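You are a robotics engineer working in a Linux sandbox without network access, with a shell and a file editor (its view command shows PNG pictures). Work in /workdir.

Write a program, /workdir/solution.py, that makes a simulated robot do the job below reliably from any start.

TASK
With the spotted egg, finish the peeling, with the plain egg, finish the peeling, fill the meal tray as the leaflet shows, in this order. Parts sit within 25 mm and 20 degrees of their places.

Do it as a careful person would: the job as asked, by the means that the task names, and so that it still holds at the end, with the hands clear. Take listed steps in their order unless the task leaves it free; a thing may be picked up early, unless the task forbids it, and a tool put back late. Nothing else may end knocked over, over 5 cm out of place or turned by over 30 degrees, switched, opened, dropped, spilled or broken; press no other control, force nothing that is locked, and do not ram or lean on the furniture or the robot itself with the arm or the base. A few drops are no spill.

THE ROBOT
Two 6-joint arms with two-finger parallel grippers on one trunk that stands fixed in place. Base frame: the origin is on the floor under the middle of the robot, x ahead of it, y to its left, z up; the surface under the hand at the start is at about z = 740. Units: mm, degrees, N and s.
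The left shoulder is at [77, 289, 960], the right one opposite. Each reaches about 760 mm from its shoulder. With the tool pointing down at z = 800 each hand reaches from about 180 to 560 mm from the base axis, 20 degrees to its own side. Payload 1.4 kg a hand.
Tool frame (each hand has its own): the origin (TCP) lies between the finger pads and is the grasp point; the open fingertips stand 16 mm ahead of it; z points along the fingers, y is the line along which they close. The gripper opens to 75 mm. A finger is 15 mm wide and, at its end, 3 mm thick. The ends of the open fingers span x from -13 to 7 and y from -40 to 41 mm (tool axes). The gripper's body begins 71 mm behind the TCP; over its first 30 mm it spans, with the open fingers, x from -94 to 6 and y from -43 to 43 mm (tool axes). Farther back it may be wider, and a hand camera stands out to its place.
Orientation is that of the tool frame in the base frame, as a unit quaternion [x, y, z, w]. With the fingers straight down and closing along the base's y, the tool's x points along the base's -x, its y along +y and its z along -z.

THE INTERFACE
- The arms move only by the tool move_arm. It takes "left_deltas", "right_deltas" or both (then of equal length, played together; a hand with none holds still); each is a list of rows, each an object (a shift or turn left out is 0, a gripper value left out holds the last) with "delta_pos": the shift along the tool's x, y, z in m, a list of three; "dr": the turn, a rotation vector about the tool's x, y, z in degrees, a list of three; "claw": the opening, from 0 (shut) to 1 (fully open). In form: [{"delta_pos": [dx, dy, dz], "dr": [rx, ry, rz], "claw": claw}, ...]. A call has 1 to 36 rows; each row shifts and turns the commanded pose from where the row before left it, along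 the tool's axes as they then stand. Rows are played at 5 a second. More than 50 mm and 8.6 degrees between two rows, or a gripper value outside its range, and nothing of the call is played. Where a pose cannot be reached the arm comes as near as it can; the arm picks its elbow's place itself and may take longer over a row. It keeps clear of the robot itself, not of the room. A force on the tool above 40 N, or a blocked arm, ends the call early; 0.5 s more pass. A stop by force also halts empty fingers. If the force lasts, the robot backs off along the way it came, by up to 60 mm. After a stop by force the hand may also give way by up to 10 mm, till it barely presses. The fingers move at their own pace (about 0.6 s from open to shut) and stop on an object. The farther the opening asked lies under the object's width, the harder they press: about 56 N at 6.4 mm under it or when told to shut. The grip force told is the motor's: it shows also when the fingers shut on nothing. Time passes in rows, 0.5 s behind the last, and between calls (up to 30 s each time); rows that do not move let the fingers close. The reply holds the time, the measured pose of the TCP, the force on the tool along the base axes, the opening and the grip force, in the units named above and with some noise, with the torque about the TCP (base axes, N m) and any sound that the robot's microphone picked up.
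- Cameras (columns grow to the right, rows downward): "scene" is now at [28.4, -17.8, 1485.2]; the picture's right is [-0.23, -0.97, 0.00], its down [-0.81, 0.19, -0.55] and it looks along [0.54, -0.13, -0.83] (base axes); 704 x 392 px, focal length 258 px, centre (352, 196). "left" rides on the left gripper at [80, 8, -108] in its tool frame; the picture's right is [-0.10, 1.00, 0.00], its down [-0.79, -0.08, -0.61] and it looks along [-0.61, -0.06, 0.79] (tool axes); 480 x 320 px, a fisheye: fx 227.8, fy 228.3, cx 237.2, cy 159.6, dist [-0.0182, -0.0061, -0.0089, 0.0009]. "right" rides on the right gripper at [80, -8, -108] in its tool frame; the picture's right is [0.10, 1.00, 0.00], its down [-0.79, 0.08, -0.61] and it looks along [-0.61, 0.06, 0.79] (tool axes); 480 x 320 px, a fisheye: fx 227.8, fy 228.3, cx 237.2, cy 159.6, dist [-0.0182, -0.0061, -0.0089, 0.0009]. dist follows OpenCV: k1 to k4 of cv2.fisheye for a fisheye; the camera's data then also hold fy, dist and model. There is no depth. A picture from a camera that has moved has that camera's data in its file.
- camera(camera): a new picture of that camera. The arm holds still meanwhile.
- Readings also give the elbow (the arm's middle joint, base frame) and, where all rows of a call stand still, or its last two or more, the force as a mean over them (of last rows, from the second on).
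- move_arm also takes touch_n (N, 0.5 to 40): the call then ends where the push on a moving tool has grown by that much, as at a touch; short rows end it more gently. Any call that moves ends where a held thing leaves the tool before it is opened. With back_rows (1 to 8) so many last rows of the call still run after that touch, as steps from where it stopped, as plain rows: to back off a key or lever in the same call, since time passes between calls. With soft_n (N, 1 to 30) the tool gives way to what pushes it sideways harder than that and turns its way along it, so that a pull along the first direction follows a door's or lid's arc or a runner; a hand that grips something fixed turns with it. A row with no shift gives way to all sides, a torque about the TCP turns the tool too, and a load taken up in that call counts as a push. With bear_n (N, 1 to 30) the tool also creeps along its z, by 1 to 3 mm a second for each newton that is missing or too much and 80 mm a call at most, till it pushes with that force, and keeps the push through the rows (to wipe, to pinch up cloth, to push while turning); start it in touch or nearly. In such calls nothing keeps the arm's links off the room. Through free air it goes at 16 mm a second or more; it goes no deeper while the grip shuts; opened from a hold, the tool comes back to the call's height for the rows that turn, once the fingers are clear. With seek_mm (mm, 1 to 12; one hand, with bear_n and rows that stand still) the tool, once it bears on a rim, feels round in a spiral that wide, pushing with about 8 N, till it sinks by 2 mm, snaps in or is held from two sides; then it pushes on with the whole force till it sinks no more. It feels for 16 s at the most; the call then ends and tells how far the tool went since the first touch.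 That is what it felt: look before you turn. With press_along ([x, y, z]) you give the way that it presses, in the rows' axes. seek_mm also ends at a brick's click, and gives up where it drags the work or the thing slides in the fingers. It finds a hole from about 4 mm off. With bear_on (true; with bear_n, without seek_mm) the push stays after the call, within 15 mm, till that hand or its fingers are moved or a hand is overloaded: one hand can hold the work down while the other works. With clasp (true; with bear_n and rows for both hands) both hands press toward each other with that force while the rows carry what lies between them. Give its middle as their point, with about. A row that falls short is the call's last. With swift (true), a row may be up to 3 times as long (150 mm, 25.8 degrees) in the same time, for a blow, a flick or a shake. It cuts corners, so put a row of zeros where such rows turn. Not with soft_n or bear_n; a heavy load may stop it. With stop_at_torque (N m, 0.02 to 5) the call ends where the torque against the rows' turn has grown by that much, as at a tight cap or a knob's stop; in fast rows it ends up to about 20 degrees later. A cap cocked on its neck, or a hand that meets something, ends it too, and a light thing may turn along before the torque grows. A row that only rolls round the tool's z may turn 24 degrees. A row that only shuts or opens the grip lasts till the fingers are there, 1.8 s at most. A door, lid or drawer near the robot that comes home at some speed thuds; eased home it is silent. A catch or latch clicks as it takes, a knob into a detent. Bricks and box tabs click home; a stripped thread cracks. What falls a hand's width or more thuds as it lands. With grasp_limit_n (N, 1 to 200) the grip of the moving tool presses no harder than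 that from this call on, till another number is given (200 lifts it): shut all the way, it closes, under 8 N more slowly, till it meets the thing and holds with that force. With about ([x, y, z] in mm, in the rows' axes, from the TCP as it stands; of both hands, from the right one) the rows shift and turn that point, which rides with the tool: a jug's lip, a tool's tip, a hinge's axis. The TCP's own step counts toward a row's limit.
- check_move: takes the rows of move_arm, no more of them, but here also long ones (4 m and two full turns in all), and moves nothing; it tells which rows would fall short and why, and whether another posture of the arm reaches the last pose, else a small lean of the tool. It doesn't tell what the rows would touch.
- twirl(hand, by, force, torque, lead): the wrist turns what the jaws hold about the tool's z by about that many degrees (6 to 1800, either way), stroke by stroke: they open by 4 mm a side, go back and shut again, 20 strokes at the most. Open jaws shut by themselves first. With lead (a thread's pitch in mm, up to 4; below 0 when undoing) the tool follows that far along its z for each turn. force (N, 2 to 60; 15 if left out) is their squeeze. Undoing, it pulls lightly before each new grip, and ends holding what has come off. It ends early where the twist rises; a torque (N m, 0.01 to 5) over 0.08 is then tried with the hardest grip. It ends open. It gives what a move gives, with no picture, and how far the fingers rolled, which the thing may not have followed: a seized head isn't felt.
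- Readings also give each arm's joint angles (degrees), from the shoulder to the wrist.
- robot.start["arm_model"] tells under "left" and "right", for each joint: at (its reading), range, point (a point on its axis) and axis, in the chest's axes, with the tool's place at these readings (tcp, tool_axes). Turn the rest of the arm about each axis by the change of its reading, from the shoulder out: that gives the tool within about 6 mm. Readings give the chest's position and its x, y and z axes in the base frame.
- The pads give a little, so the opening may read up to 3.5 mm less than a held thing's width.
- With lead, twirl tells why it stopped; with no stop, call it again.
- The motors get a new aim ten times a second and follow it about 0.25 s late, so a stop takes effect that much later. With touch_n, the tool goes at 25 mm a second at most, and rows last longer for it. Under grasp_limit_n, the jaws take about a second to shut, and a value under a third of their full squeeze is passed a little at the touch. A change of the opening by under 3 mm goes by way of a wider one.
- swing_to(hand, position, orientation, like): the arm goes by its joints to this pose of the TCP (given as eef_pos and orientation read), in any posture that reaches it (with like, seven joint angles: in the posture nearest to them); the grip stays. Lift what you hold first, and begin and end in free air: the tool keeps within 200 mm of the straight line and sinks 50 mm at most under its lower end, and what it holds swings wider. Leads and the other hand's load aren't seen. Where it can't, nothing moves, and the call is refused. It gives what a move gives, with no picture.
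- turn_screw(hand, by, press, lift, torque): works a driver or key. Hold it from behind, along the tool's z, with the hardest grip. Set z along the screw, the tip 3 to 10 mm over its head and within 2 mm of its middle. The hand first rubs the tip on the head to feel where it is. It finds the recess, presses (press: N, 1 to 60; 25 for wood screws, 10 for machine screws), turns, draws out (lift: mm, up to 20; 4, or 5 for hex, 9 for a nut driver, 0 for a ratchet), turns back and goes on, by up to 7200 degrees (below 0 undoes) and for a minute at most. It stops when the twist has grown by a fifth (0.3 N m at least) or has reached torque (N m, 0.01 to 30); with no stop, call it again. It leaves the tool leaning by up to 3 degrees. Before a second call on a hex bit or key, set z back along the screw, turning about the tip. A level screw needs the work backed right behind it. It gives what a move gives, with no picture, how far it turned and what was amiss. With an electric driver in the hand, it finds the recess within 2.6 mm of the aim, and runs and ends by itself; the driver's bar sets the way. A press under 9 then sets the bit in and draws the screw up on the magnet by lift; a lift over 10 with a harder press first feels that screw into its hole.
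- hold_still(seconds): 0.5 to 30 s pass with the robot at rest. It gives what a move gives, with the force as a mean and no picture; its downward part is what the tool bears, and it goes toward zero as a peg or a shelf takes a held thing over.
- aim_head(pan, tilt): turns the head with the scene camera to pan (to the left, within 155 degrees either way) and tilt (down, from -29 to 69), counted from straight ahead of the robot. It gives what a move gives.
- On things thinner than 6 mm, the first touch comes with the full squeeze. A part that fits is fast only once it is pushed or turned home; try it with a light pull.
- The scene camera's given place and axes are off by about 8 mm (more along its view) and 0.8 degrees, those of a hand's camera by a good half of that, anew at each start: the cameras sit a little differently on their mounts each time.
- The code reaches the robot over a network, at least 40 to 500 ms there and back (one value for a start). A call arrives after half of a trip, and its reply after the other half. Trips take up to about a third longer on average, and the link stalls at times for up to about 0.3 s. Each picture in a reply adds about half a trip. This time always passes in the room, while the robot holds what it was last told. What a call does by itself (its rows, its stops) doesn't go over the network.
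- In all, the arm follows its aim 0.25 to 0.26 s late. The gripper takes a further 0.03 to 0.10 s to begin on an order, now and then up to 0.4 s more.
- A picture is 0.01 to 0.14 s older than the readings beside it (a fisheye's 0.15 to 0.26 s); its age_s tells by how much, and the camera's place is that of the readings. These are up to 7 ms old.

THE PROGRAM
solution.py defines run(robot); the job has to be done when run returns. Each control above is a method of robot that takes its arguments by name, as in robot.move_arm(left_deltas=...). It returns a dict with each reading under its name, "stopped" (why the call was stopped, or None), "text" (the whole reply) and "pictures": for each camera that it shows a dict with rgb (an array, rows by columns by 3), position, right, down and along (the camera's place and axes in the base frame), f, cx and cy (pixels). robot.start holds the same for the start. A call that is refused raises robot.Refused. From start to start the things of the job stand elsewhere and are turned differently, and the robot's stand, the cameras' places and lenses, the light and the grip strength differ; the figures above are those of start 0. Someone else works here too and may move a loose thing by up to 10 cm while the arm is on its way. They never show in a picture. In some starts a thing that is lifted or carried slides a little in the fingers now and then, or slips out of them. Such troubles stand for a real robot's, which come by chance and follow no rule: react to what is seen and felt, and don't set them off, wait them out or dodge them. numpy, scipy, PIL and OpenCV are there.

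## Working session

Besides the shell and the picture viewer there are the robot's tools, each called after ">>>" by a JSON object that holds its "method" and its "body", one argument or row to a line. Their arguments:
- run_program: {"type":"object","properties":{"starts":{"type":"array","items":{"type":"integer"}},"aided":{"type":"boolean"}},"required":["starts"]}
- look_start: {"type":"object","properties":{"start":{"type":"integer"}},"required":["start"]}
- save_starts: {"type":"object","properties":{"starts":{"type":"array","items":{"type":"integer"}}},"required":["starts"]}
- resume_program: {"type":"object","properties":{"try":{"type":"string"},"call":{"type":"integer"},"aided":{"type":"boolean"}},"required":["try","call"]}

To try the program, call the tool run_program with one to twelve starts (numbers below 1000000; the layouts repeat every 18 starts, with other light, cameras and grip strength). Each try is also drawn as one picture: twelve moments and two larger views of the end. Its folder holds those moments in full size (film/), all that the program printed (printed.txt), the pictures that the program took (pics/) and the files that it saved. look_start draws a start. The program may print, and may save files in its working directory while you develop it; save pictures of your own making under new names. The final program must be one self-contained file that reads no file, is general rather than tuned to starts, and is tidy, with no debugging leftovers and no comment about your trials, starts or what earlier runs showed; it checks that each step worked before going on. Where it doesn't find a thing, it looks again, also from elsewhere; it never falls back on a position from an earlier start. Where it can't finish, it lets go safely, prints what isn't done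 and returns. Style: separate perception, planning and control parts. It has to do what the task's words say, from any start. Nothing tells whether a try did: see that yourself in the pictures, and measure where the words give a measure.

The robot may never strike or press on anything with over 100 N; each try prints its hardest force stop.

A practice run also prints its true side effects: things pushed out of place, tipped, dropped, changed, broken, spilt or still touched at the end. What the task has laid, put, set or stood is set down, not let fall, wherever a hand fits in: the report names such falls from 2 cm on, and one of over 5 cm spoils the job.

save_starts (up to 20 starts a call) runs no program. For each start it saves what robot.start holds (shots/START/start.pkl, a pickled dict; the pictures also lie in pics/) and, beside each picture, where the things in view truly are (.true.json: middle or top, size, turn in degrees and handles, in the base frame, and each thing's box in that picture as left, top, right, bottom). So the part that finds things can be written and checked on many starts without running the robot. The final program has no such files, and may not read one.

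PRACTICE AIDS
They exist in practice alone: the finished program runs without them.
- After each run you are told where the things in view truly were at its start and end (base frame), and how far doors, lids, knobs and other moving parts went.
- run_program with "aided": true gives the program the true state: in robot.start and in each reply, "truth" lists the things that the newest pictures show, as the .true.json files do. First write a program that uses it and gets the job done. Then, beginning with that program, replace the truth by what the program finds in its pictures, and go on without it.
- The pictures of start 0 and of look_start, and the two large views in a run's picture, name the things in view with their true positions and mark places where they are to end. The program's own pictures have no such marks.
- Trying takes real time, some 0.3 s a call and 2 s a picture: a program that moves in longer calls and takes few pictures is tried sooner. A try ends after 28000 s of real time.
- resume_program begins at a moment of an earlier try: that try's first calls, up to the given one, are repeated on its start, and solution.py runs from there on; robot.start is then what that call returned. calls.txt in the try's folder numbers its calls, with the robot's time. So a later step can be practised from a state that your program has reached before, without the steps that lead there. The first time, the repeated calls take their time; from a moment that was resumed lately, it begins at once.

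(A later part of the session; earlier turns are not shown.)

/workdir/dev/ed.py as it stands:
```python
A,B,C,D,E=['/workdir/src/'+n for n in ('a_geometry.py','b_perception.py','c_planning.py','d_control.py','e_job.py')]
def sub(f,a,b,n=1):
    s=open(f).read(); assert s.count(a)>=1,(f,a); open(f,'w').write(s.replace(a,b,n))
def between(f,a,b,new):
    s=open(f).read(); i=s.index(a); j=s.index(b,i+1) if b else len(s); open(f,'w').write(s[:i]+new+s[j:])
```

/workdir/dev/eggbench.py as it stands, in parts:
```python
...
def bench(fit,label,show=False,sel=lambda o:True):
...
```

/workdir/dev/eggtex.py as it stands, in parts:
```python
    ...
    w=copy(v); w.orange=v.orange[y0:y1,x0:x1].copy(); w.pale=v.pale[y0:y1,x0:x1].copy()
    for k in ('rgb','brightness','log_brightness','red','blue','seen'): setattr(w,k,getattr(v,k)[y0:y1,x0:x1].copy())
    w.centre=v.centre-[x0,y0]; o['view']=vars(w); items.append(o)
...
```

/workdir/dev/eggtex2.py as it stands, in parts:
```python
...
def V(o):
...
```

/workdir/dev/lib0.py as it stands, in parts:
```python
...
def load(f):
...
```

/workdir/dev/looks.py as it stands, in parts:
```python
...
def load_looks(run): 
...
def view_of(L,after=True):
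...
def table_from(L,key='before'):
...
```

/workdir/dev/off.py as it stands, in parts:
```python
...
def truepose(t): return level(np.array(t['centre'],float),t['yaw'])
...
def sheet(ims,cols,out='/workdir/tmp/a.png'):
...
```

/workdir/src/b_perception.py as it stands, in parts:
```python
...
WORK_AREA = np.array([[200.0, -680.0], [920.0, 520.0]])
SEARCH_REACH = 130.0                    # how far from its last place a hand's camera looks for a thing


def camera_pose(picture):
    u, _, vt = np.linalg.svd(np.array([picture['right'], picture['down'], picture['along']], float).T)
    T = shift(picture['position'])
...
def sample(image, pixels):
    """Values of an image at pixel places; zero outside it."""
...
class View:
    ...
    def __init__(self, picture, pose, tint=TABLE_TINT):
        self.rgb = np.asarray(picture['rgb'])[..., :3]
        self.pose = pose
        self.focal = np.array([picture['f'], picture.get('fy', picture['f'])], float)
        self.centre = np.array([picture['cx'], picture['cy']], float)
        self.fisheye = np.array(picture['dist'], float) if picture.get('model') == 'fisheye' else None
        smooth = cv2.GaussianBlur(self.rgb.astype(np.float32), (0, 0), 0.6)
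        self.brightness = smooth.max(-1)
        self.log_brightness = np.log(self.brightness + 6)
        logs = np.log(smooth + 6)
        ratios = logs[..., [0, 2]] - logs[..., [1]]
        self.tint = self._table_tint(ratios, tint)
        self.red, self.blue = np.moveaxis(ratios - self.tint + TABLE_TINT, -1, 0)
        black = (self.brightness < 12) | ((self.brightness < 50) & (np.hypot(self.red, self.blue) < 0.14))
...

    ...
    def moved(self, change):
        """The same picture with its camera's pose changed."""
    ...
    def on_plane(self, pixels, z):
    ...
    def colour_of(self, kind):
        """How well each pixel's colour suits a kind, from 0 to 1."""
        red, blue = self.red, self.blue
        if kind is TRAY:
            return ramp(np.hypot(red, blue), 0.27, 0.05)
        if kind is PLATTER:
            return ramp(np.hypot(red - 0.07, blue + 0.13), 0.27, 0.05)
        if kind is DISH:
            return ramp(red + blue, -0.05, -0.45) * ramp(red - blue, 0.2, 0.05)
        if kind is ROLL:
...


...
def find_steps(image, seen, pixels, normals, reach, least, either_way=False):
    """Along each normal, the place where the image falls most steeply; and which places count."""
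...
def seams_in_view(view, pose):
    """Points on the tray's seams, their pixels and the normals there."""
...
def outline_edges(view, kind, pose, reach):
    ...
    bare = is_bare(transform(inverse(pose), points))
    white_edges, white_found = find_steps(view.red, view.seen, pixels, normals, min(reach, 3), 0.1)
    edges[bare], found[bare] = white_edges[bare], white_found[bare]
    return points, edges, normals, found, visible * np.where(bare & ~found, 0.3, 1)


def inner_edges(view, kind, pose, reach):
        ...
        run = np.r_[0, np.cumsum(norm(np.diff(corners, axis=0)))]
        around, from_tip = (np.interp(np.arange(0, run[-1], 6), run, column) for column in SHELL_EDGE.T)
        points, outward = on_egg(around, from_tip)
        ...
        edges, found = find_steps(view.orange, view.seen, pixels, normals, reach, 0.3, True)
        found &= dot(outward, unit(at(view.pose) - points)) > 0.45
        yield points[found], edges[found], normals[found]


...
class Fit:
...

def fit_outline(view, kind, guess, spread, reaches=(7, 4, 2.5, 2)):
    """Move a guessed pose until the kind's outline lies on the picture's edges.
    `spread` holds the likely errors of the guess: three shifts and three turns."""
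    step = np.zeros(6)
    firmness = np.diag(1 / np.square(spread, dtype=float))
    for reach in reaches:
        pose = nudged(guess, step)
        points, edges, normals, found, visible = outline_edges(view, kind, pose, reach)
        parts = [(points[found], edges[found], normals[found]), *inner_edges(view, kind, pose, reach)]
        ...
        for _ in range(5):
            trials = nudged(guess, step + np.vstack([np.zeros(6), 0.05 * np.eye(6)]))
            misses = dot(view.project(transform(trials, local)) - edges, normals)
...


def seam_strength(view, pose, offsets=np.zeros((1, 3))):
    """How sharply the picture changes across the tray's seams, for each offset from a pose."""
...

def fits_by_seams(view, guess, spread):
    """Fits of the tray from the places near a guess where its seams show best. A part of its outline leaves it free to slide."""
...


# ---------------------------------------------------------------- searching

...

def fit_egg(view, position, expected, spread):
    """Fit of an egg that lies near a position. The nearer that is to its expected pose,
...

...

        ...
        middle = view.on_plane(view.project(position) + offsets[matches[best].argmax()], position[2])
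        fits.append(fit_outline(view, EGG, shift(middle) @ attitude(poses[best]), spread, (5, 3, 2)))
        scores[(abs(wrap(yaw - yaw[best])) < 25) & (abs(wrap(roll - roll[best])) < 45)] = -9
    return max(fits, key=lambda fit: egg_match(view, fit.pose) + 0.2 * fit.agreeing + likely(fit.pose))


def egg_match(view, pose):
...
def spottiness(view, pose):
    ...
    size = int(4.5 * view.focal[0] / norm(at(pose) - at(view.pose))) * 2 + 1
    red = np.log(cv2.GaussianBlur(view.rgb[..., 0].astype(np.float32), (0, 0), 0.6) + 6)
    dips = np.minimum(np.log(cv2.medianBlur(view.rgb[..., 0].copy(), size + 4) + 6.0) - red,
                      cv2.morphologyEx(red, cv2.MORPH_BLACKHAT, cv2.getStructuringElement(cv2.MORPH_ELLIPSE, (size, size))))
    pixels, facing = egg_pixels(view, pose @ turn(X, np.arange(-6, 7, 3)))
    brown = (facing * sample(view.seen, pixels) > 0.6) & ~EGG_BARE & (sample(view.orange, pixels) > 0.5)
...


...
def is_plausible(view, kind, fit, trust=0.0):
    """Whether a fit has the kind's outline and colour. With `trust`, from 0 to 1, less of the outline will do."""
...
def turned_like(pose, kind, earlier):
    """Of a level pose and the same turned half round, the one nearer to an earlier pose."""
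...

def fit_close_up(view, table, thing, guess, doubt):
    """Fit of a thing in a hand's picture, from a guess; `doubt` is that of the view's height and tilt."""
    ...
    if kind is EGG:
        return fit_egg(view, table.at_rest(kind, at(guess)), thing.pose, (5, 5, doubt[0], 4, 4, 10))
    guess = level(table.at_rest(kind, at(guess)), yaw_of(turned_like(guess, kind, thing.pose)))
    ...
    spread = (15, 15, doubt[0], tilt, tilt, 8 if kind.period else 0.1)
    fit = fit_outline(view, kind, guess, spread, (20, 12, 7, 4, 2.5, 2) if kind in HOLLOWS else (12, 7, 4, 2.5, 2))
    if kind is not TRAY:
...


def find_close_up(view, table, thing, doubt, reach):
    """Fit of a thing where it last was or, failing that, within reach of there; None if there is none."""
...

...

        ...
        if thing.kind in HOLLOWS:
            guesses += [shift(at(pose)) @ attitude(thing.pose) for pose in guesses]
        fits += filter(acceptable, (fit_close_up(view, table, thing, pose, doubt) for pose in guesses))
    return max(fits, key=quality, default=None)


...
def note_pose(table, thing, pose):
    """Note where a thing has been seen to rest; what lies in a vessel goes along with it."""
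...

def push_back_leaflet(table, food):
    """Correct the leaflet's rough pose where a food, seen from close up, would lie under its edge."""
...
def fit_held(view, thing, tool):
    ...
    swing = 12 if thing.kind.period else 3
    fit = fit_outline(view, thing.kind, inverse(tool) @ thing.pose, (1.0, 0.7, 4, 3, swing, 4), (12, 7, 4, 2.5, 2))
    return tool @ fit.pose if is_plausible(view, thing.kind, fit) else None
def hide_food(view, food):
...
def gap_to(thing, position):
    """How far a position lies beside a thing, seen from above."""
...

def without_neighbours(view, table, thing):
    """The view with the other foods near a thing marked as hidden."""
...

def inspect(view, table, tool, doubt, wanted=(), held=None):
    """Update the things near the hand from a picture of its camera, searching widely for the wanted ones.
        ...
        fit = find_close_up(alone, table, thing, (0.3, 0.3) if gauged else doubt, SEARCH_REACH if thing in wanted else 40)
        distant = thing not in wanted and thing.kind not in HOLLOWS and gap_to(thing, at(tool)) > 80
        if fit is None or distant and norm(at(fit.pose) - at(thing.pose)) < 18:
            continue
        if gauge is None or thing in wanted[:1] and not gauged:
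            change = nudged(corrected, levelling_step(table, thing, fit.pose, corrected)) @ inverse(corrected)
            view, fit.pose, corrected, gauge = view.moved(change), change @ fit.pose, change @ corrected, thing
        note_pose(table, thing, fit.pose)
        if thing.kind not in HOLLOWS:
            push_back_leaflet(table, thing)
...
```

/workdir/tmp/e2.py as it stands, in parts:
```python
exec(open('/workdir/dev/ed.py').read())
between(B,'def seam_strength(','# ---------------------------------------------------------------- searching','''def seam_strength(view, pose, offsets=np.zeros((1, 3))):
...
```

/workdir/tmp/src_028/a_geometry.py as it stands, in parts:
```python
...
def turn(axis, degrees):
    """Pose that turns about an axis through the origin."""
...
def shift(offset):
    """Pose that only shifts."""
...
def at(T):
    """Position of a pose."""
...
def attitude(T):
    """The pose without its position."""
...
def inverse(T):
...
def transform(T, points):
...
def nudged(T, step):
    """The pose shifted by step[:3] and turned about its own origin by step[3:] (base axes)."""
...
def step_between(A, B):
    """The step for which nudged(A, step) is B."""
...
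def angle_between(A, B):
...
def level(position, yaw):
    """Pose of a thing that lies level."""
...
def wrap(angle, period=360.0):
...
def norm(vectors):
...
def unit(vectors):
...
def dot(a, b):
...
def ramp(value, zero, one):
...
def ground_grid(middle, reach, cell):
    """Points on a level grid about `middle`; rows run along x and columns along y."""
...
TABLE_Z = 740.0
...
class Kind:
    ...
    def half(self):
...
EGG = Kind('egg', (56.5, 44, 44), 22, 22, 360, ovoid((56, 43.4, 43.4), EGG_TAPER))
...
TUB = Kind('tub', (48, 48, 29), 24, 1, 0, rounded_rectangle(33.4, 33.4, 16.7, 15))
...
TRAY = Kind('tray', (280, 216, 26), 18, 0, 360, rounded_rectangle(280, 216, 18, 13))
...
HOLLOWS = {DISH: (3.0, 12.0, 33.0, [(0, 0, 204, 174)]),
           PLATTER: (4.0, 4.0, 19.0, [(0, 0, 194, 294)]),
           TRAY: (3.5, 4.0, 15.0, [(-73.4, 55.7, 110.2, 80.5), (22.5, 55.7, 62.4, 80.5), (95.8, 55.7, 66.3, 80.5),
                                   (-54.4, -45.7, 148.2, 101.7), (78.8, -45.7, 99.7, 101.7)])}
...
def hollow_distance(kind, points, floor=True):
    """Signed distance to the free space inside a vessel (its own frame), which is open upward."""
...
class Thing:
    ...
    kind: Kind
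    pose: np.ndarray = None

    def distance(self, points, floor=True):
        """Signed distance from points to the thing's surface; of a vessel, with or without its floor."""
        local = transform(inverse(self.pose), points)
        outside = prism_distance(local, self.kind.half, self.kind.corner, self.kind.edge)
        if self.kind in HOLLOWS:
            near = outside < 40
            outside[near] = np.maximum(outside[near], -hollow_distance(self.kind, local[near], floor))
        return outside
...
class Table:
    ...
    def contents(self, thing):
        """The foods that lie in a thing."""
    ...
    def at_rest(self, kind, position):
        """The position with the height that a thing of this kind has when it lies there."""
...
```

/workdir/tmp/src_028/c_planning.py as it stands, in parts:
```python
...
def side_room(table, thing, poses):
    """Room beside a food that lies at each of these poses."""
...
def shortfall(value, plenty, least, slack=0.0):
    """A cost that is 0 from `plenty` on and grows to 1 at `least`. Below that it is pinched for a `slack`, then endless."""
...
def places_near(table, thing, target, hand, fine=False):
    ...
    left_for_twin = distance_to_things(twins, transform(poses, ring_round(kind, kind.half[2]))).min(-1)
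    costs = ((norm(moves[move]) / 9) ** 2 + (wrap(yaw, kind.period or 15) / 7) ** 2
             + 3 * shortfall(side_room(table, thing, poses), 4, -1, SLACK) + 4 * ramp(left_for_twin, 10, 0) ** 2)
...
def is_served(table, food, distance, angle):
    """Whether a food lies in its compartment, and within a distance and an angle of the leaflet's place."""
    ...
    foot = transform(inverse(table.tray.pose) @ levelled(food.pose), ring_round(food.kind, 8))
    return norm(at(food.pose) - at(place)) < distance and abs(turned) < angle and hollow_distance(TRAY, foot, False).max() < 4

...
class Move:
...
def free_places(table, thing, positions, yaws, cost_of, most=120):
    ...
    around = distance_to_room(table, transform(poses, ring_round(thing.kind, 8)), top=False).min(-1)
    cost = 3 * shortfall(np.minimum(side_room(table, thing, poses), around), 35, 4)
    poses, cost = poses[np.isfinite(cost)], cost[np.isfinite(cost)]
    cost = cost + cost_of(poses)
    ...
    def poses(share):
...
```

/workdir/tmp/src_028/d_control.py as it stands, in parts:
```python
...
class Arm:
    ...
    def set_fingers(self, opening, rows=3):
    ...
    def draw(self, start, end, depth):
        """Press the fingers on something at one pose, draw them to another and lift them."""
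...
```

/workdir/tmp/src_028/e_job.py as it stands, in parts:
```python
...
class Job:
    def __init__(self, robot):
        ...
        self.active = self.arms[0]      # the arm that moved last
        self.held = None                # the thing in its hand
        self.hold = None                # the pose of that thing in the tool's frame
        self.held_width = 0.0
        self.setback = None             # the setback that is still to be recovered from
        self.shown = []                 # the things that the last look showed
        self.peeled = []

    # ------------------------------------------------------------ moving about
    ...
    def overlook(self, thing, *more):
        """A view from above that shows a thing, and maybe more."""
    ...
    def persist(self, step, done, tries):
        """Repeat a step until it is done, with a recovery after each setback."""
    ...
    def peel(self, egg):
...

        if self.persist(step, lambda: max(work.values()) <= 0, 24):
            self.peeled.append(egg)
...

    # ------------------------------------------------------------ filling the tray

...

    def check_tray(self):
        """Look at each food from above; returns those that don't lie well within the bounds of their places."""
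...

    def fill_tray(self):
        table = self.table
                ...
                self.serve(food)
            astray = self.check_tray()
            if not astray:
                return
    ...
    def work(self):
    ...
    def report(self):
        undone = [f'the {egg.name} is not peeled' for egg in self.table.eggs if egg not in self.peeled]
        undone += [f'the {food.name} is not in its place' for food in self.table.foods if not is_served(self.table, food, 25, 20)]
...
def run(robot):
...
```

```bash
cd /workdir && cat > tmp/e3.py <<'EOF'
exec(open('/workdir/dev/ed.py').read())
between(B,'def fits_by_seams(','# ---------------------------------------------------------------- searching','''def fit_tray(view, guess, spread):
    """Fit of the tray by its outline and its seams. A part of the outline leaves it free
    to slide, so fits also start from the places nearby where the seams show best."""
    offsets = ground_grid(np.zeros(3), 16, 1.6).reshape(-1, 3)
    strength, fits = seam_strength(view, guess, offsets), [fit_outline(view, TRAY, guess, spread, VESSEL_REACHES)]
    for _ in range(3):
        best = offsets[strength.argmax()]
        fits.append(fit_outline(view, TRAY, shift(best) @ guess, spread, (4, 4, 2.5, 2)))
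        strength[norm(offsets - best) < 6] = 0
    fit = max(fits, key=lambda fit: seam_strength(view, fit.pose)[0] * (1 + fit.agreeing))
    return Fit(fit.pose, (fit.agreeing + ramp(seam_strength(view, fit.pose)[0], 0.06, 0.15)) / 2,
               (fit.visible + sample(view.seen, seams_in_view(view, fit.pose)[1]).mean()) / 2)


''')
between(B,'    fit = fit_outline(view, kind, guess, spread, (20, 12','def find_close_up','''    if kind is TRAY:
        return fit_tray(view, guess, spread)
    return fit_outline(view, kind, guess, spread, VESSEL_REACHES if kind in HOLLOWS else FOOD_REACHES)


''')
sub(B,"def fit_outline(view, kind, guess, spread, reaches=(7, 4, 2.5, 2)):","def fit_outline(view, kind, guess, spread, reaches):")
sub(B,"(1.0, 0.7, 4, 3, swing, 4), (12, 7, 4, 2.5, 2))","(1.0, 0.7, 4, 3, swing, 4), FOOD_REACHES)")
sub(B,'''looks for a thing

''','''looks for a thing
FOOD_REACHES = (12, 7, 4, 2.5, 2)       # how many pixels away a fit looks for edges, round by round
VESSEL_REACHES = (20, *FOOD_REACHES)

''')
# ---- the rim of the tray hides the foot of a food
between(B,'def without_neighbours(','def inspect(','''def hide_near_rim(view, tray, food):
    """Mark what the tray's rim covers on the camera's side of a food that lies in it."""
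    columns, rows = np.meshgrid(*(np.arange(0, n, 2) for n in view.seen.shape[::-1]))
    rim = view.on_plane(np.stack([columns, rows], -1), TABLE_Z + TRAY.size[2])
    before = dot(rim - at(food.pose), unit((at(view.pose) - at(food.pose)) * [1, 1, 0])) > 12
    steel = before & (norm(rim - at(food.pose)) < 100)
    steel[steel] = hollow_distance(TRAY, transform(inverse(tray.pose), rim[steel])) > -1
    view.seen = view.seen & (cv2.resize(steel.astype(np.uint8), view.seen.shape[::-1]) == 0)


def without_neighbours(view, table, thing):
    """The view with the other foods near a thing marked as hidden."""
    view = copy(view)
    for other in table.foods:
        if other is not thing and other.pose is not None and norm(at(other.pose) - at(thing.pose)) < 2 * SEARCH_REACH:
            hide_food(view, other)
    return view


''')
# ---- eggs
sub(B,'''    white_edges, white_found = find_steps(view.red, view.seen, pixels, normals, min(reach, 3), 0.1)
''','''    white_edges, white_found = find_steps(view.log_red, view.seen, pixels, normals, min(reach, 5), 0.12)
''')
sub(B,'''        logs = np.log(smooth + 6)
''','''        logs = np.log(smooth + 6)
        self.log_red = logs[..., 0]
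''')
sub(B,'''    red = np.log(cv2.GaussianBlur(view.rgb[..., 0].astype(np.float32), (0, 0), 0.6) + 6)
    dips = np.minimum(np.log(cv2.medianBlur(view.rgb[..., 0].copy(), size + 4) + 6.0) - red,
                      cv2.morphologyEx(red, cv2.MORPH_BLACKHAT, cv2.getStructuringElement(cv2.MORPH_ELLIPSE, (size, size))))
''','''    disc = cv2.getStructuringElement(cv2.MORPH_ELLIPSE, (size, size))
    dips = np.minimum(np.log(cv2.medianBlur(view.rgb[..., 0].copy(), size + 4) + 6.0) - view.log_red,
                      cv2.morphologyEx(view.log_red, cv2.MORPH_BLACKHAT, disc))
''')
sub(B,"np.arange(0, run[-1], 6), run, column)","np.arange(0, run[-1], 4), run, column)")
sub(B,"unit(at(view.pose) - points)) > 0.45","unit(at(view.pose) - points)) > 0.35")
EOF
python3 tmp/e3.py && python3 - <<'EOF'
import pickle,numpy as np
o=sum((pickle.load(open('/workdir/tmp/t1_%d.pkl'%k,'rb')) for k in (0,1)),[])
for r in sorted({x[0] for x in o}):
    s=[x[6] for x in o if x[0]==r and x[3]<13 and x[2]==0]; print(r,len(s),np.percentile(s,[0,50,100]).round(3) if s else '',end=' | ')
EOF
```

```text
024_start0 18 [0.131 0.169 0.183] | 024_start13 18 [0.143 0.168 0.184] | 024_start14 18 [0.121 0.165 0.182] | 024_start8 17 [0.08  0.153 0.173] | 025_start10 7 [0.141 0.176 0.183] | 025_start13 8 [0.146 0.166 0.179] | 025_start14 5 [0.146 0.179 0.183] | 025_start17 5 [0.145 0.172 0.187] | 025_start2 5 [0.143 0.15  0.176] | 025_start8 5 [0.16  0.167 0.172] | 027_start1 7 [0.148 0.169 0.178] | 027_start10 7 [0.151 0.178 0.184] | 027_start13 12 [0.132 0.156 0.18 ] | 027_start17 11 [0.14  0.16  0.186] | 027_start2 9 [0.123 0.156 0.177] | 027_start8 5 [0.161 0.169 0.172] | 028_start20 37 [0.107 0.148 0.177] | 028_start21 25 [0.139 0.163 0.179] | 028_start22 44 [0.116 0.154 0.177] | 028_start23 20 [0.143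 0.168 0.184] | 
```

```bash
cd /workdir && cat > tmp/e4.py <<'EOF'
exec(open('/workdir/dev/ed.py').read())
sub(B,'''    """The view with the other foods near a thing marked as hidden."""
    view = copy(view)
''','''    """The view with what stands round a thing marked as hidden: the other foods, and the tray's rim."""
    view = copy(view)
    if thing in table.contents(table.tray):
        hide_near_rim(view, table.tray, thing)
''')
sub(A,'''    pose: np.ndarray = None

''','''    pose: np.ndarray = None
    peeled: bool = False
    certainty: float = 0.0      # how well the picture that gave an egg's attitude showed it

    @property
    def scale(self):
        return 0.96 if self.peeled else 1.0

''')
between(B,'def fit_outline(','    step = np.zeros(6)','''def fit_outline(view, kind, guess, spread, reaches, scale=1.0):
    """Move a guessed pose until the kind's outline lies on the picture's edges.
    `spread` holds the likely errors of the guess: three shifts and three turns."""
    sized = guess * [scale, scale, scale, 1]
''')
sub(B,"        pose = nudged(guess, step)\n        points, edges","        pose = nudged(sized, step)\n        points, edges")
sub(B,"trials = nudged(guess, step +","trials = nudged(sized, step +")
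between(B,'def fit_egg(','    trust =','''def fit_egg(view, egg, position, height_doubt):
    """Fit of an egg that lies near a position. The nearer that is to its last pose,
    the more it is held to its last attitude."""
    expected = egg.pose
''')
sub(B,'''        fits.append(fit_outline(view, EGG, shift(middle) @ attitude(poses[best]), spread, (5, 3, 2)))
''','''        frame = level(middle, yaw[best])
        fit = fit_outline(view.moved(inverse(frame)), EGG, turn(X, roll[best]), (5, 5, height_doubt, 12, 5, 12), (5, 3, 2), egg.scale)
        fits.append(replace(fit, pose=frame @ fit.pose))
''')
sub(B,"fit_egg(view, table.at_rest(kind, at(guess)), thing.pose, (5, 5, doubt[0], 4, 4, 10))","fit_egg(view, thing, table.at_rest(kind, at(guess)), doubt[0] + 1)")
sub(B,"(1.0, 0.7, 4, 3, swing, 4), FOOD_REACHES)","(1.0, 0.7, 4, 3, swing, 4), FOOD_REACHES, thing.scale)")
EOF
python3 tmp/e4.py && sed -i "s/for k in ('rgb','brightness'/for k in ('log_red','rgb','brightness'/" dev/eggtex.py && python3 dev/eggtex.py && cat > tmp/b6.py <<'EOF'
exec(open('/workdir/dev/eggbench.py').read())
R=bench(lambda v,G,o: fit_egg(v,Thing('',EGG,G,o['state']=='peeled'),at(G),1.3),'new')
X_=np.array([(abs(r[0]),o['fit'].agreeing,o['fit'].visible,np.degrees(np.arcsin(unit(at(V(o).pose)-at(o['pose']))[2])),o['want'],egg_match(V(o),o['fit'].pose)) for r,o in zip(R,items)])
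for name,c,edges in (('agree',1,[0,.7,.8,.85,.9,.95,1.01]),('vis',2,[0,.5,.6,.7,.8,.9,1.01]),('elev',3,[0,25,35,45,55,65,90]),('want',4,[0,.5,2]),('match',5,[-1,.2,.3,.4,.5,.6,2])):
    for a,b in zip(edges,edges[1:]):
        m=(X_[:,c]>=a)&(X_[:,c]<b)
        if m.any(): print(name,a,b,m.sum(),np.percentile(X_[m,0],[50,90,100]).round(1))
np.set_printoptions(precision=2)
for x,o in zip(X_,items):
    if x[0]>10: print(o['run'][-2:],o['i'],o['name'][:4],o['state'],o['tray'],x)
EOF
python3 tmp/b6.py
```

```text
388
new t0.22 | shell 214: [ 2.   5.7  9.4 26.7] ag 0.94 | peeled dish 87: [ 2.1  7.9 12.4 18.6] ag 0.84 | peeled tray 87: [ 4.8  7.7 10.3 14.1] ag 0.93
agree 0 0.7 30 [ 3.   6.8 10.2]
agree 0.7 0.8 32 [ 2.4  7.6 12.8]
agree 0.8 0.85 38 [ 2.  12.4 18.6]
agree 0.85 0.9 54 [ 2.8  7.6 11.9]
agree 0.9 0.95 92 [ 2.4  6.5 18.8]
agree 0.95 1.01 142 [ 2.   6.  26.7]
vis 0 0.5 16 [ 2.7  7.6 10.1]
vis 0.5 0.6 19 [ 2.3  9.1 26.7]
vis 0.6 0.7 53 [ 3.8  7.8 18.8]
vis 0.7 0.8 53 [ 3.9  7.  11.9]
vis 0.8 0.9 42 [ 3.1 12.7 18.6]
vis 0.9 1.01 205 [ 1.9  5.2 11. ]
elev 0 25 12 [ 5.1 15.7 18.6]
elev 25 35 34 [ 3.   9.5 18.8]
elev 35 45 75 [ 2.7  6.9 26.7]
elev 45 55 106 [ 2.8  6.3 12.8]
elev 55 65 94 [ 2.1  6.4 14.7]
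elev 65 90 67 [ 1.3  4.5 10.2]
want 0 0.5 209 [ 2.7  7.1 26.7]
want 0.5 2 179 [ 1.9  6.1 14.7]
match -1 0.2 4 [1.5 2.9 3.3]
match 0.2 0.3 28 [2.3 5.1 9. ]
match 0.3 0.4 92 [ 2.9  6.4 14.1]
match 0.4 0.5 155 [ 2.   7.2 18.6]
match 0.5 0.6 101 [ 2.7  6.5 18.8]
match 0.6 2 8 [ 5.4 12.  26.7]
20 81 spot peeled True [14.06  0.97  0.62 28.52  1.    0.4 ]
20 84 plai peeled True [10.1   0.99  0.48 33.23  0.    0.4 ]
21 41 plai peeled False [11.01  0.83  0.91 50.82  1.    0.52]
22 15 spot part False [14.7   0.82  0.89 58.74  1.    0.4 ]
22 43 plai peeled False [12.81  0.82  0.89 48.63  1.    0.57]
22 50 spot peeled True [10.52  0.88  0.76 48.27  0.    0.34]
22 51 spot peeled True [11.93  0.85  0.79 48.67  0.    0.39]
23 14 spot part False [12.8   0.76  0.86 62.85  1.    0.44]
23 15 spot part False [10.22  0.64  0.88 65.76  1.    0.4 ]
23 25 spot peeled False [16.09  0.83  0.89 22.07  0.    0.49]
23 26 spot peeled False [18.58  0.82  0.9  19.54  0.    0.5 ]
23 27 spot peeled False [12.18  0.84  0.9  18.92  0.    0.48]
13 36 spot whole True [18.78  0.9   0.61 29.56  0.    0.52]
14 39 plai whole True [26.72  0.98  0.53 38.32  0.    0.62]
```

```bash
cd /workdir && cat > tmp/e5.py <<'EOF'
exec(open('/workdir/dev/ed.py').read())
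sub(A,"    certainty: float = 0.0      # how well the picture that gave an egg's attitude showed it","    certainty: float = 0.0      # weight of the views that an egg's attitude rests on")
sub(B,'''def push_back_leaflet(''','''def steadied(view, egg, fit):
    """The pose of an egg's fit; if the egg lies as before, with its attitude averaged over the views of it."""
    unmoved = norm(at(fit.pose) - at(egg.pose)) < 14 and angle_between(fit.pose, egg.pose) < 35
    weight = (fit.visible * unit(at(view.pose) - at(fit.pose))[2]) ** 2
    egg.certainty = weight + unmoved * min(egg.certainty, 1.0)
    return nudged(fit.pose, (1 - weight / egg.certainty) * step_between(attitude(fit.pose), attitude(egg.pose)))


def push_back_leaflet(''')
sub(B,'''        note_pose(table, thing, fit.pose)
        if thing.kind not in HOLLOWS:''','''        note_pose(table, thing, steadied(view, thing, fit) if thing.kind is EGG else fit.pose)
        if thing.kind not in HOLLOWS:''')
sub(E,'''            self.held = None
        arm.set_fingers(opening)
''','''            self.held = None
        for egg in self.table.eggs:
            egg.certainty = 0.0
        arm.set_fingers(opening)
''')
sub(E,"        self.peeled = []\n","")
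between(E,"        if self.persist(step, lambda: max(work","    # ------------------------------------------------------------ filling","""        egg.peeled = self.persist(step, lambda: max(work.values()) <= 0, 24)
        return egg.peeled

""")
sub(E,"if egg not in self.peeled]","if not egg.peeled]")
between(E,"    def check_tray(self):","    def fill_tray(",'''    def confirm(self, food):
        """Whether a food lies well within the bounds of its place, by a look from above and, in doubt, from a second side."""
        table = self.table

        def step():
            self.overlook(food, table.tray)
            self.active.shunned.append(self.active.pose)

        if is_served(table, food, 60, 90):
            self.persist(step, lambda: food in self.shown and is_served(table, food, 15, 12), 2)
        return is_served(table, food, 19, 15)

''')
sub(E,"            astray = self.check_tray()\n","            self.shown = []\n            astray = [food for food in table.foods if not self.confirm(food)]\n")
sub(C,"    return norm(at(food.pose) - at(place)) < distance and abs(turned) < angle and hollow_distance(TRAY, foot, False).max() < 4",
"    inside = hollow_distance(TRAY, foot, False).max() < (9 if food.kind is TUB else 5)\n    return inside and norm(at(food.pose) - at(place)) < distance and abs(turned) < angle")
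sub(C,"(wrap(yaw, kind.period or 15) / 7) ** 2","(wrap(yaw, kind.period or 15) / (4 if kind is EGG else 7)) ** 2")
sub(C,'''    cost = 3 * shortfall(np.minimum(side_room(table, thing, poses), around), 35, 4)
''','''    on_bare_table = at(poses)[:, 2] < TABLE_Z + thing.kind.half[2] + 1
    cost = 3 * shortfall(np.minimum(side_room(table, thing, poses), around), 35, 4) + 3 * thing.peeled * on_bare_table
''')
EOF
python3 tmp/e5.py; cat dev/serveonly.py dev/rollonly.py dev/peelonly.py; sed -i 's/def fit_close_up/def fit_close_up/' src/b_perception.py; grep -n "peeled" src/*.py dev/*.py | grep -v "dev/egg"; time dev/traybench.sh b
```

```text
def _work(self):
    table = self.table
    self.find_all()
    self.examine(table.dish, *table.eggs)
    self.fill_tray()
Job.work = _work
def _work(self):
    table = self.table
    self.find_all()
    view = self.examine(table.tray)
    table.tray.pose = tray_direction(view, table.tray.pose)
    nearer_roll_first(table)
    for food in table.foods[2:6]:
        if food.kind is ROLL or strain(food.kind, food.pose) > 620: self.serve(food)
Job.work = _work
def _work(self):
    table = self.table
    self.find_all()
    self.examine(table.dish, *table.eggs)
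    for egg in table.eggs:
        self.peel(egg)
        self.examine(table.dish, *table.eggs); _log('PEELED')
Job.work = _work
src/a_geometry.py:264:# An egg's x points to its pointed end and its z to the patch that is already peeled.
src/a_geometry.py:309:    peeled: bool = False
src/a_geometry.py:314:        return 0.96 if self.peeled else 1.0
src/c_planning.py:354:    cost = 3 * shortfall(np.minimum(side_room(table, thing, poses), around), 35, 4) + 3 * thing.peeled * on_bare_table
src/e_job.py:384:        egg.peeled = self.persist(step, lambda: max(work.values()) <= 0, 24)
src/e_job.py:385:        return egg.peeled
src/e_job.py:472:        undone = [f'the {egg.name} is not peeled' for egg in self.table.eggs if not egg.peeled]
src/e_job.py:474:        print('Not done: ' + '; '.join(undone) + '.' if undone else 'Both eggs are peeled and the tray is filled.')
432 looks 332 shown; rel 179 [1.2 2.5 3.5 4. ] abs [ 4.   7.6  9.3 10.7] t 0.83
missed [('024_start8', 75)]
bad 024_start14:40(0/22) 027_start2:11(0/21) 028_start20:58(19/0) 024_start8:73(0/144)
real	3m36.831s
user	5m46.244s
sys	0m9.463s
```

```bash
cd /workdir && python3 dev/trayshow.py 2 1.6 024_start8:75 024_start14:40 027_start2:11 024_start8:73 && echo ok
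```

```text
ok
```

View /workdir/tmp/a.png

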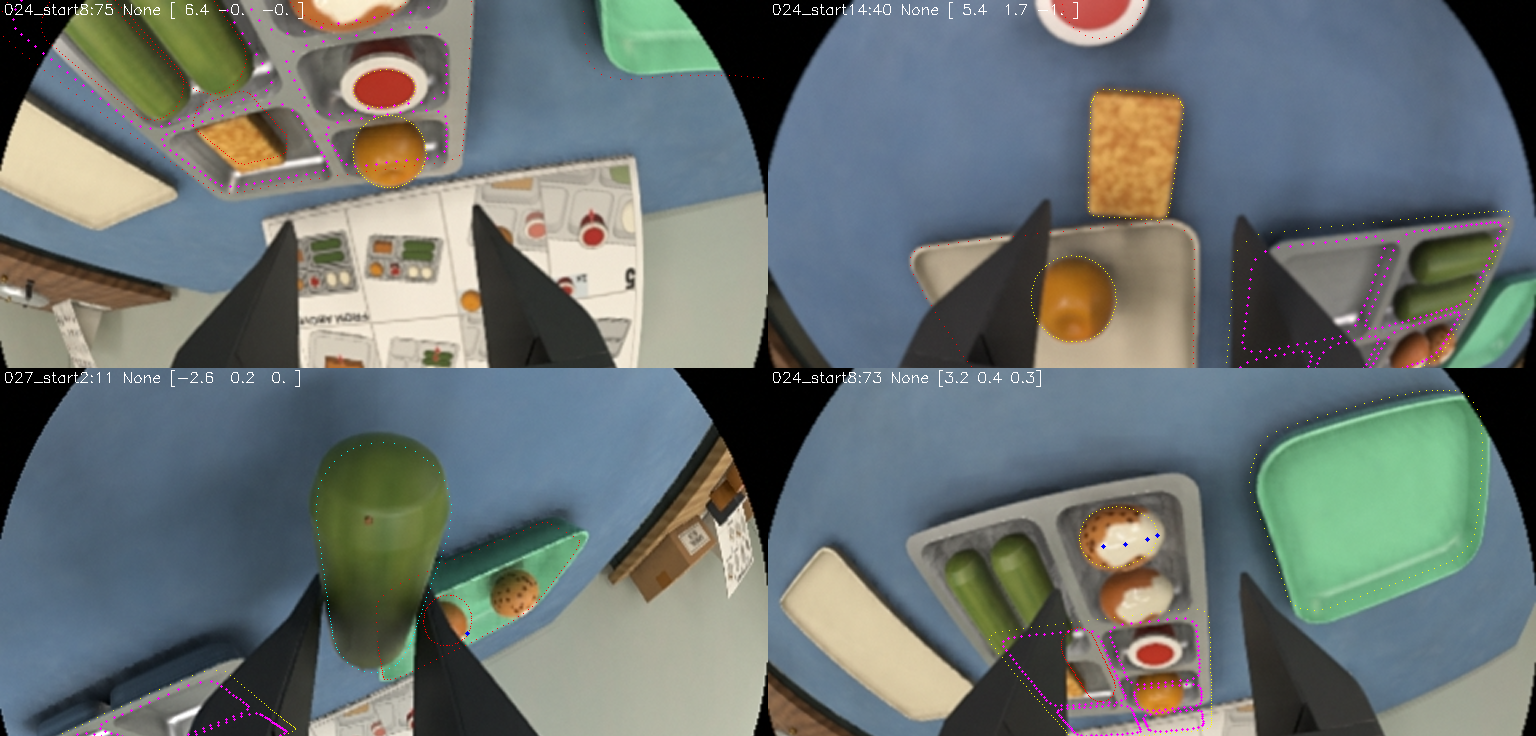

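```bash
cd /workdir && cat > tmp/t3.py <<'EOF'
exec(open("/workdir/dev/traybench.py").read().rsplit("if __name__",1)[0])
np.set_printoptions(precision=2)
Ls=load_looks('024_start8'); ims=[]
for i in (73,75):
    L=Ls[i]; v,tool,bgr=view_of(L,False); tb=table_from(L); t=[t for t in L['truth'] if KIND.get(t['name']) is TRAY][0]
    Tt=turned_like(truepose(t),TRAY,tb.tray.pose); print(i,L['wanted'],'prior err',step_between(Tt,tb.tray.pose),L['bias0'],L['bias'])
    al=without_neighbours(v,tb,tb.tray)
    for name,vv in (('hid',al),('plain',v)):
      for G in (tb.tray.pose,Tt):
        f=fit_outline(vv,TRAY,G,(15,15,4,2,2,8),VESSEL_REACHES); print('  ',name,'outline',step_between(Tt,f.pose),round(f.agreeing,2),round(f.visible,2),seam_strength(vv,f.pose))
        f=fit_close_up(vv,tb,tb.tray,G,(4,2)); print('  ',name,'full   ',step_between(Tt,f.pose),round(f.agreeing,2),round(f.visible,2),seam_strength(vv,f.pose),is_plausible(vv,TRAY,f))
    im=np.dstack([al.colour_of(TRAY)*255]*3).astype(np.uint8); im[~al.seen]=(90,0,0); im=cv2.resize(im,None,fx=1.6,fy=1.6); draw(im,v,TRAY,tb.tray.pose,(0,0,255),1.6); ims.append(im)
sheet(ims,2)
EOF
python3 tmp/t3.py
```

```text
73 ['spotted egg', 'tray'] prior err [14.16  3.2   0.    0.    0.   -3.69] [ 0.    0.    5.43 -2.19 -4.03 -0.  ] [ 0.   -0.   -4.44 -3.15 -6.58 -0.02]
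   hid outline [ 7.16 -6.79 -1.34  0.31  0.45 -2.76] 0.66 0.73 [0.1]
   hid full    [ 8.38 -7.34 -0.95 -0.35 -0.37 -2.83] 0.56 0.61 [0.1] False
   hid outline [ 2.51 -5.33  2.57  0.79  2.2  -2.6 ] 0.67 0.73 [0.1]
   hid full    [ 2.51 -5.33  2.57  0.79  2.2  -2.6 ] 0.58 0.59 [0.1] False
   plain outline [ 3.15 -5.61  1.44  0.85  2.12 -2.6 ] 0.62 0.8 [0.1]
   plain full    [ 33.73 -17.28  -2.67  -0.64  -1.83  -3.13] 0.52 0.77 [0.12] False
   plain outline [ 0.48 -4.91  4.49  0.94  2.89 -2.51] 0.64 0.8 [0.11]
   plain full    [ 0.48 -4.91  4.49  0.94  2.89 -2.51] 0.58 0.81 [0.11] False
75 ['tangerine', 'tray'] prior err [-3.02  2.08  0.    0.    0.   -1.85] [ 0.   -0.   -4.44 -3.15 -6.58 -0.02] [ 0.    0.   -0.78 -3.48 -5.15  0.04]
   hid outline [ 7.67 -1.17 -3.23  0.32 -1.14 -2.1 ] 0.7 0.57 [0.08]
   hid full    [ 7.67 -1.17 -3.23  0.32 -1.14 -2.1 ] 0.46 0.53 [0.08] False
   hid outline [ 7.67 -1.22 -3.16  0.36 -1.1  -2.05] 0.7 0.57 [0.08]
   hid full    [ 7.67 -1.22 -3.16  0.36 -1.1  -2.05] 0.46 0.53 [0.08] False
   plain outline [ 9.15 -1.47 -4.4   0.35 -1.43 -2.12] 0.71 0.64 [0.09]
   plain full    [ 9.15 -1.47 -4.4   0.35 -1.43 -2.12] 0.52 0.7 [0.09] False
   plain outline [ 8.33 -1.39 -3.38  0.37 -1.11 -2.03] 0.69 0.63 [0.09]
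   plain full    [ 8.33 -1.39 -3.38  0.37 -1.11 -2.03] 0.52 0.7 [0.09] False
```

View /workdir/tmp/a.png

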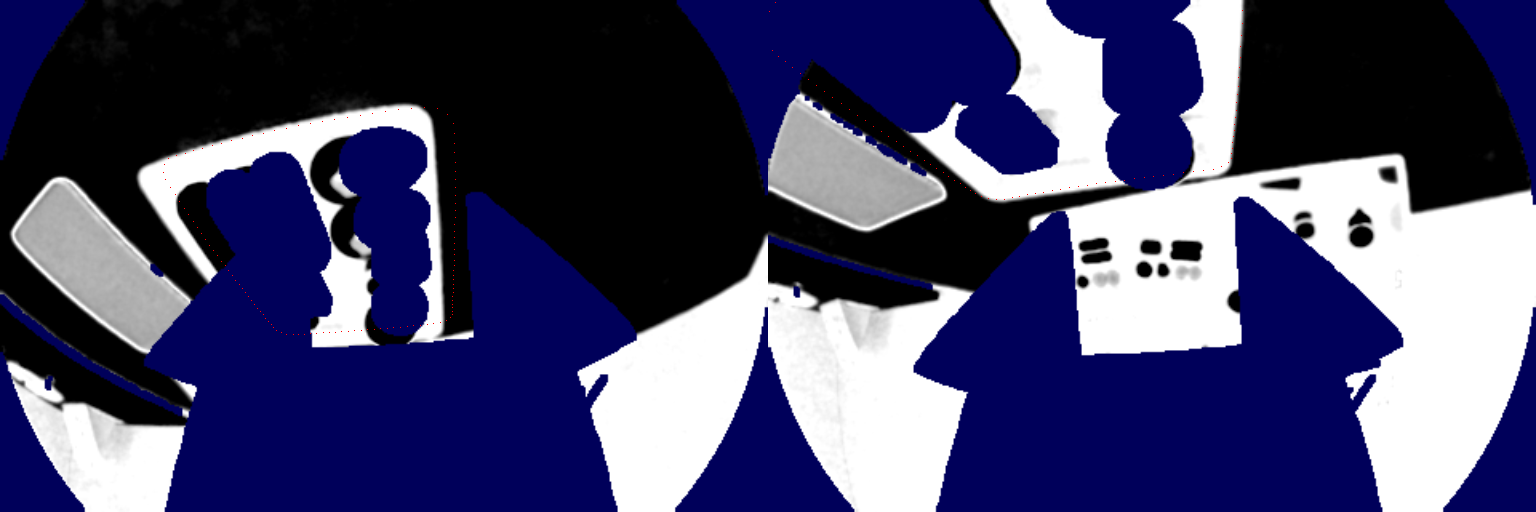

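```bash
cd /workdir && cat > tmp/t3.py <<'EOF'
exec(open("/workdir/dev/traybench.py").read().rsplit("if __name__",1)[0])
np.set_printoptions(precision=2)
Ls=load_looks('024_start8'); ims=[]
for i in (72,73,75):
    L=Ls[i]; v,tool,bgr=view_of(L,False); tb=table_from(L); t=[t for t in L['truth'] if KIND.get(t['name']) is TRAY][0]
    Tt=turned_like(truepose(t),TRAY,tb.tray.pose); print(i,L['wanted'],'prior err',step_between(Tt,tb.tray.pose),L['bias0'],L['bias'])
    al=without_neighbours(v,tb,tb.tray)
    for sp,re in (((15,15,4,2,2,8),(20,20,12,12,7,7,4,2.5,2)),((15,15,8,4,4,8),(20,12,7,4,2.5,2)),((15,15,8,4,4,8),(30,20,20,12,12,7,7,4,2.5,2)),((25,25,15,6,6,8),(30,20,20,12,12,7,7,4,2.5,2))):
        f=fit_outline(al,TRAY,tb.tray.pose,sp,re); print('  ',sp,re,step_between(Tt,f.pose),round(f.agreeing,2),round(f.visible,2),seam_strength(al,f.pose))
EOF
python3 tmp/t3.py; grep -n "look#" runs/024_start8/trace.txt | sed -n '60,77p' | cut -c1-200
```

```text
72 ['tangerine'] prior err [ 3.26  9.24  0.    0.    0.   -2.78] [ 0.    0.    4.6  -1.95 -3.    0.01] [ 0.    0.    5.43 -2.19 -4.03 -0.  ]
   (15, 15, 4, 2, 2, 8) (20, 20, 12, 12, 7, 7, 4, 2.5, 2) [10.33  4.9   2.47  0.32  1.19 -3.59] 0.99 0.41 [0.08]
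   (15, 15, 8, 4, 4, 8) (20, 12, 7, 4, 2.5, 2) [13.29  3.76  3.14  0.59  2.04 -3.81] 0.95 0.46 [0.08]
   (15, 15, 8, 4, 4, 8) (30, 20, 20, 12, 12, 7, 7, 4, 2.5, 2) [13.29  3.78  3.16  0.6   2.04 -3.82] 0.95 0.46 [0.08]
   (25, 25, 15, 6, 6, 8) (30, 20, 20, 12, 12, 7, 7, 4, 2.5, 2) [15.1   2.97  2.58  0.43  2.26 -4.11] 0.94 0.47 [0.09]
73 ['spotted egg', 'tray'] prior err [14.16  3.2   0.    0.    0.   -3.69] [ 0.    0.    5.43 -2.19 -4.03 -0.  ] [ 0.   -0.   -4.44 -3.15 -6.58 -0.02]
   (15, 15, 4, 2, 2, 8) (20, 20, 12, 12, 7, 7, 4, 2.5, 2) [ 5.29 -6.16 -0.17  0.6   1.26 -2.68] 0.66 0.73 [0.1]
   (15, 15, 8, 4, 4, 8) (20, 12, 7, 4, 2.5, 2) [ 1.56 -6.52 16.85 -1.83 -1.8  -3.19] 0.96 0.66 [0.14]
   (15, 15, 8, 4, 4, 8) (30, 20, 20, 12, 12, 7, 7, 4, 2.5, 2) [ 1.61 -6.53 16.98 -1.86 -1.88 -3.18] 0.98 0.66 [0.14]
   (25, 25, 15, 6, 6, 8) (30, 20, 20, 12, 12, 7, 7, 4, 2.5, 2) [ 1.56 -6.51 17.24 -1.86 -1.96 -3.17] 0.99 0.65 [0.14]
75 ['tangerine', 'tray'] prior err [-3.02  2.08  0.    0.    0.   -1.85] [ 0.   -0.   -4.44 -3.15 -6.58 -0.02] [ 0.    0.   -0.78 -3.48 -5.15  0.04]
   (15, 15, 4, 2, 2, 8) (20, 20, 12, 12, 7, 7, 4, 2.5, 2) [ 7.79 -1.18 -3.38  0.32 -1.17 -2.12] 0.7 0.57 [0.08]
   (15, 15, 8, 4, 4, 8) (20, 12, 7, 4, 2.5, 2) [  6.65   1.19 -10.66  -1.16  -4.44  -2.89] 1.0 0.45 [0.14]
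   (15, 15, 8, 4, 4, 8) (30, 20, 20, 12, 12, 7, 7, 4, 2.5, 2) [  6.65   1.19 -10.66  -1.16  -4.44  -2.89] 1.0 0.45 [0.14]
   (25, 25, 15, 6, 6, 8) (30, 20, 20, 12, 12, 7, 7, 4, 2.5, 2) [  6.72   1.15 -10.77  -1.18  -4.48  -2.89] 1.0 0.45 [0.14]
209:333 t644 look#59 r[549, -233, 838](r494 c58 l42 t-2) bias [ 1.4 -0.2 -0.4] plat(-2,0,0;-2) MISSING tub cpu0.3
213:339 t652 look#60 r[505, -234, 879](r449 c0 l14 t0) bias [0.4 0.1 0.8] plat(-0,4,0;-2) MISSING tub cpu0.4
216:345 t660 look#61 r[339, -297, 879](r279 c0 l14 t0) bias [1.  0.5 0.9] plat(-0,-3,0;-2) tub(-1,-0,0;0) cpu0.3
218:348 t667 look#62 r[362, -297, 829](r302 c0 l40 t-1) bias [-1.  -0.6  1.2] plat(-1,-2,0;-2) tub(-0,0,0;0) cpu0.3
219:351 t670 look#63 r[364, -298, 805](r304 c0 l41 t0) bias [-1.  -0.6  1.1] plat(-2,-3,0;-2) tub(-1,-1,0;0) cpu0.3
222:360 t686 look#64 r[580, 53, 813](r628 c-24 l40 t-2) bias [-8.2 -2.5  1.3] tray(-6,10,0;-2) plai(-2,13,-2;9)~-23 temp(-1,5,-2;-2) held tub(-2,7,-1;0) same cpu1.5
225:370 t699 look#65 r[577, 56, 823](r627 c-25 l41 t0) bias [-8.9 -2.6  1.4] tray(-5,9,0;-2) tub(-0,9,-2;0) plai(-1,12,-2;8)~-24 temp(-1,4,-2;-2) cpu1.4
228:373 t721 look#66 r[553, -307, 835](r493 c35 l37 t1) bias [-0.2 -0.2 -0. ] plat(1,0,0;-2) MISSING tangerine cpu0.3
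232:379 t728 look#67 r[524, -301, 889](r463 c0 l14 t0) bias [0.1 0.5 0.8] plat(2,4,0;-2) MISSING tangerine cpu0.3
235:385 t738 look#68 r[325, -238, 888](r272 c0 l14 t0) bias [1.1 0.2 0.9] plat(-2,-2,0;-2) tang(1,2,0;0) cpu0.3
237:390 t766 look#69 l[346, -227, 828](r599 c1 l35 t8) bias [-0.8 -1.8 -1.2] plat(1,0,0;-3) tang(4,4,0;0) cpu0.3
238:394 t771 look#70 l[350, -223, 804](r597 c0 l35 t9) bias [-0.7 -2.  -1.2] plat(2,2,0;-3) tang(6,5,0;0) cpu0.3
241:403 t785 look#71 l[641, 33, 821](r639 c-24 l45 t5) bias [ 4.6 -1.9 -3. ] tray(2,9,0;-3) tub(6,7,-2;0) temp(1,3,-2;-5) held tang(5,3,-3;0) same cpu1.4
244:411 t796 look#72 l[653, 32, 831](r650 c-26 l46 t5) bias [ 5.4 -2.2 -4. ] tray(14,3,0;-4) tang(15,-9,-2;0) tub(12,2,-2;0) temp(7,-4,-2;-7) cpu0.8
247:414 t800 look#73 l[450, 118, 866](r430 c0 l16 t0) bias [-4.4 -3.2 -6.6] tray(7,-7,0;-3) dish(19,-12,0;-3) spot(15,-9,-2;-4)~-23 plai(21,-17,-2;-6)~-25 cpu2.0
249:418 t813 look#74 r[462, -30, 875](r484 c0 l14 t0) bias [-3.6 -1.2  1.3] tray(-3,2,0;-2) firs(-1,6,-3;-2) seco(-3,6,-3;-2) spot(1,9,-2;10)~-23 plai(3,7,-2;-8)~-8 temp(-3,3,-2;-2) tub(1,3,-2;0) cpu1
251:422 t826 look#75 l[570, 55, 862](r566 c0 l38 t0) bias [-0.8 -3.5 -5.1] tray(6,-2,0;-2) tang(5,-6,-2;0) tub(2,1,-2;0) temp(1,-4,-2;-5) seco(-0,14,-3;-7) cpu1.2
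```

```bash
cd /workdir && cat > tmp/e6.py <<'EOF'
exec(open('/workdir/dev/ed.py').read())
sub(B,'''            guesses += [shift(at(pose)) @ attitude(thing.pose) for pose in guesses]
''','''            guesses += [thing.pose] + [shift(at(pose)) @ attitude(thing.pose) for pose in guesses]
            doubt = np.multiply(doubt, 2)
''')
sub(B,'''        distant = thing not in wanted and thing.kind not in HOLLOWS and gap_to(thing, at(tool)) > 80
        if fit is None or distant and norm(at(fit.pose) - at(thing.pose)) < 18:
            continue
''','''        if fit is None or thing not in wanted and not is_telling(thing, fit, tool):
            continue
''')
sub(B,'''def inspect(''','''def is_telling(thing, fit, tool):
    """Whether a fit that wasn't asked for is better than what is known: a vessel's must be
    sure, and a distant food's only tells that it has moved."""
    if thing.kind in HOLLOWS:
        return fit.agreeing > 0.78 and fit.visible > 0.35
    return gap_to(thing, at(tool)) < 80 or norm(at(fit.pose) - at(thing.pose)) > 18


def inspect(''')
EOF
python3 tmp/e6.py; time dev/traybench.sh c; python3 - <<'EOF'
import pickle
def L(n):
    R={}
    for k in (0,1): R.update(pickle.load(open('/workdir/tmp/tray_%s_%d.pkl'%(n,k),'rb'))[0])
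    return R
a,c=L('old'),L('c')
from collections import Counter
print('lost',Counter(n for k in a for n in a[k][6] if n not in c[k][6])); print('won',Counter(n for k in a for n in c[k][6] if n not in a[k][6])); print(Counter(n for k in a for n in a[k][6]))
EOF
```

```text
432 looks 313 shown; rel 175 [1.2 2.4 3.4 4. ] abs [ 4.   7.6  9.1 10.2] t 0.96
missed []
bad 028_start20:58(19/0)
lost Counter({'tray': 26, 'plain egg': 13, 'first roll': 7, 'platter': 6, 'second roll': 3, 'tempeh': 2, 'dish': 1, 'spotted egg': 1})
won Counter({'tray': 4, 'spotted egg': 1})
Counter({'tray': 335, 'plain egg': 97, 'tub': 89, 'first roll': 88, 'spotted egg': 75, 'second roll': 63, 'tempeh': 62, 'dish': 57, 'platter': 34, 'tangerine': 26})
real	4m15.374s
user	6m34.583s
sys	0m9.674s
```

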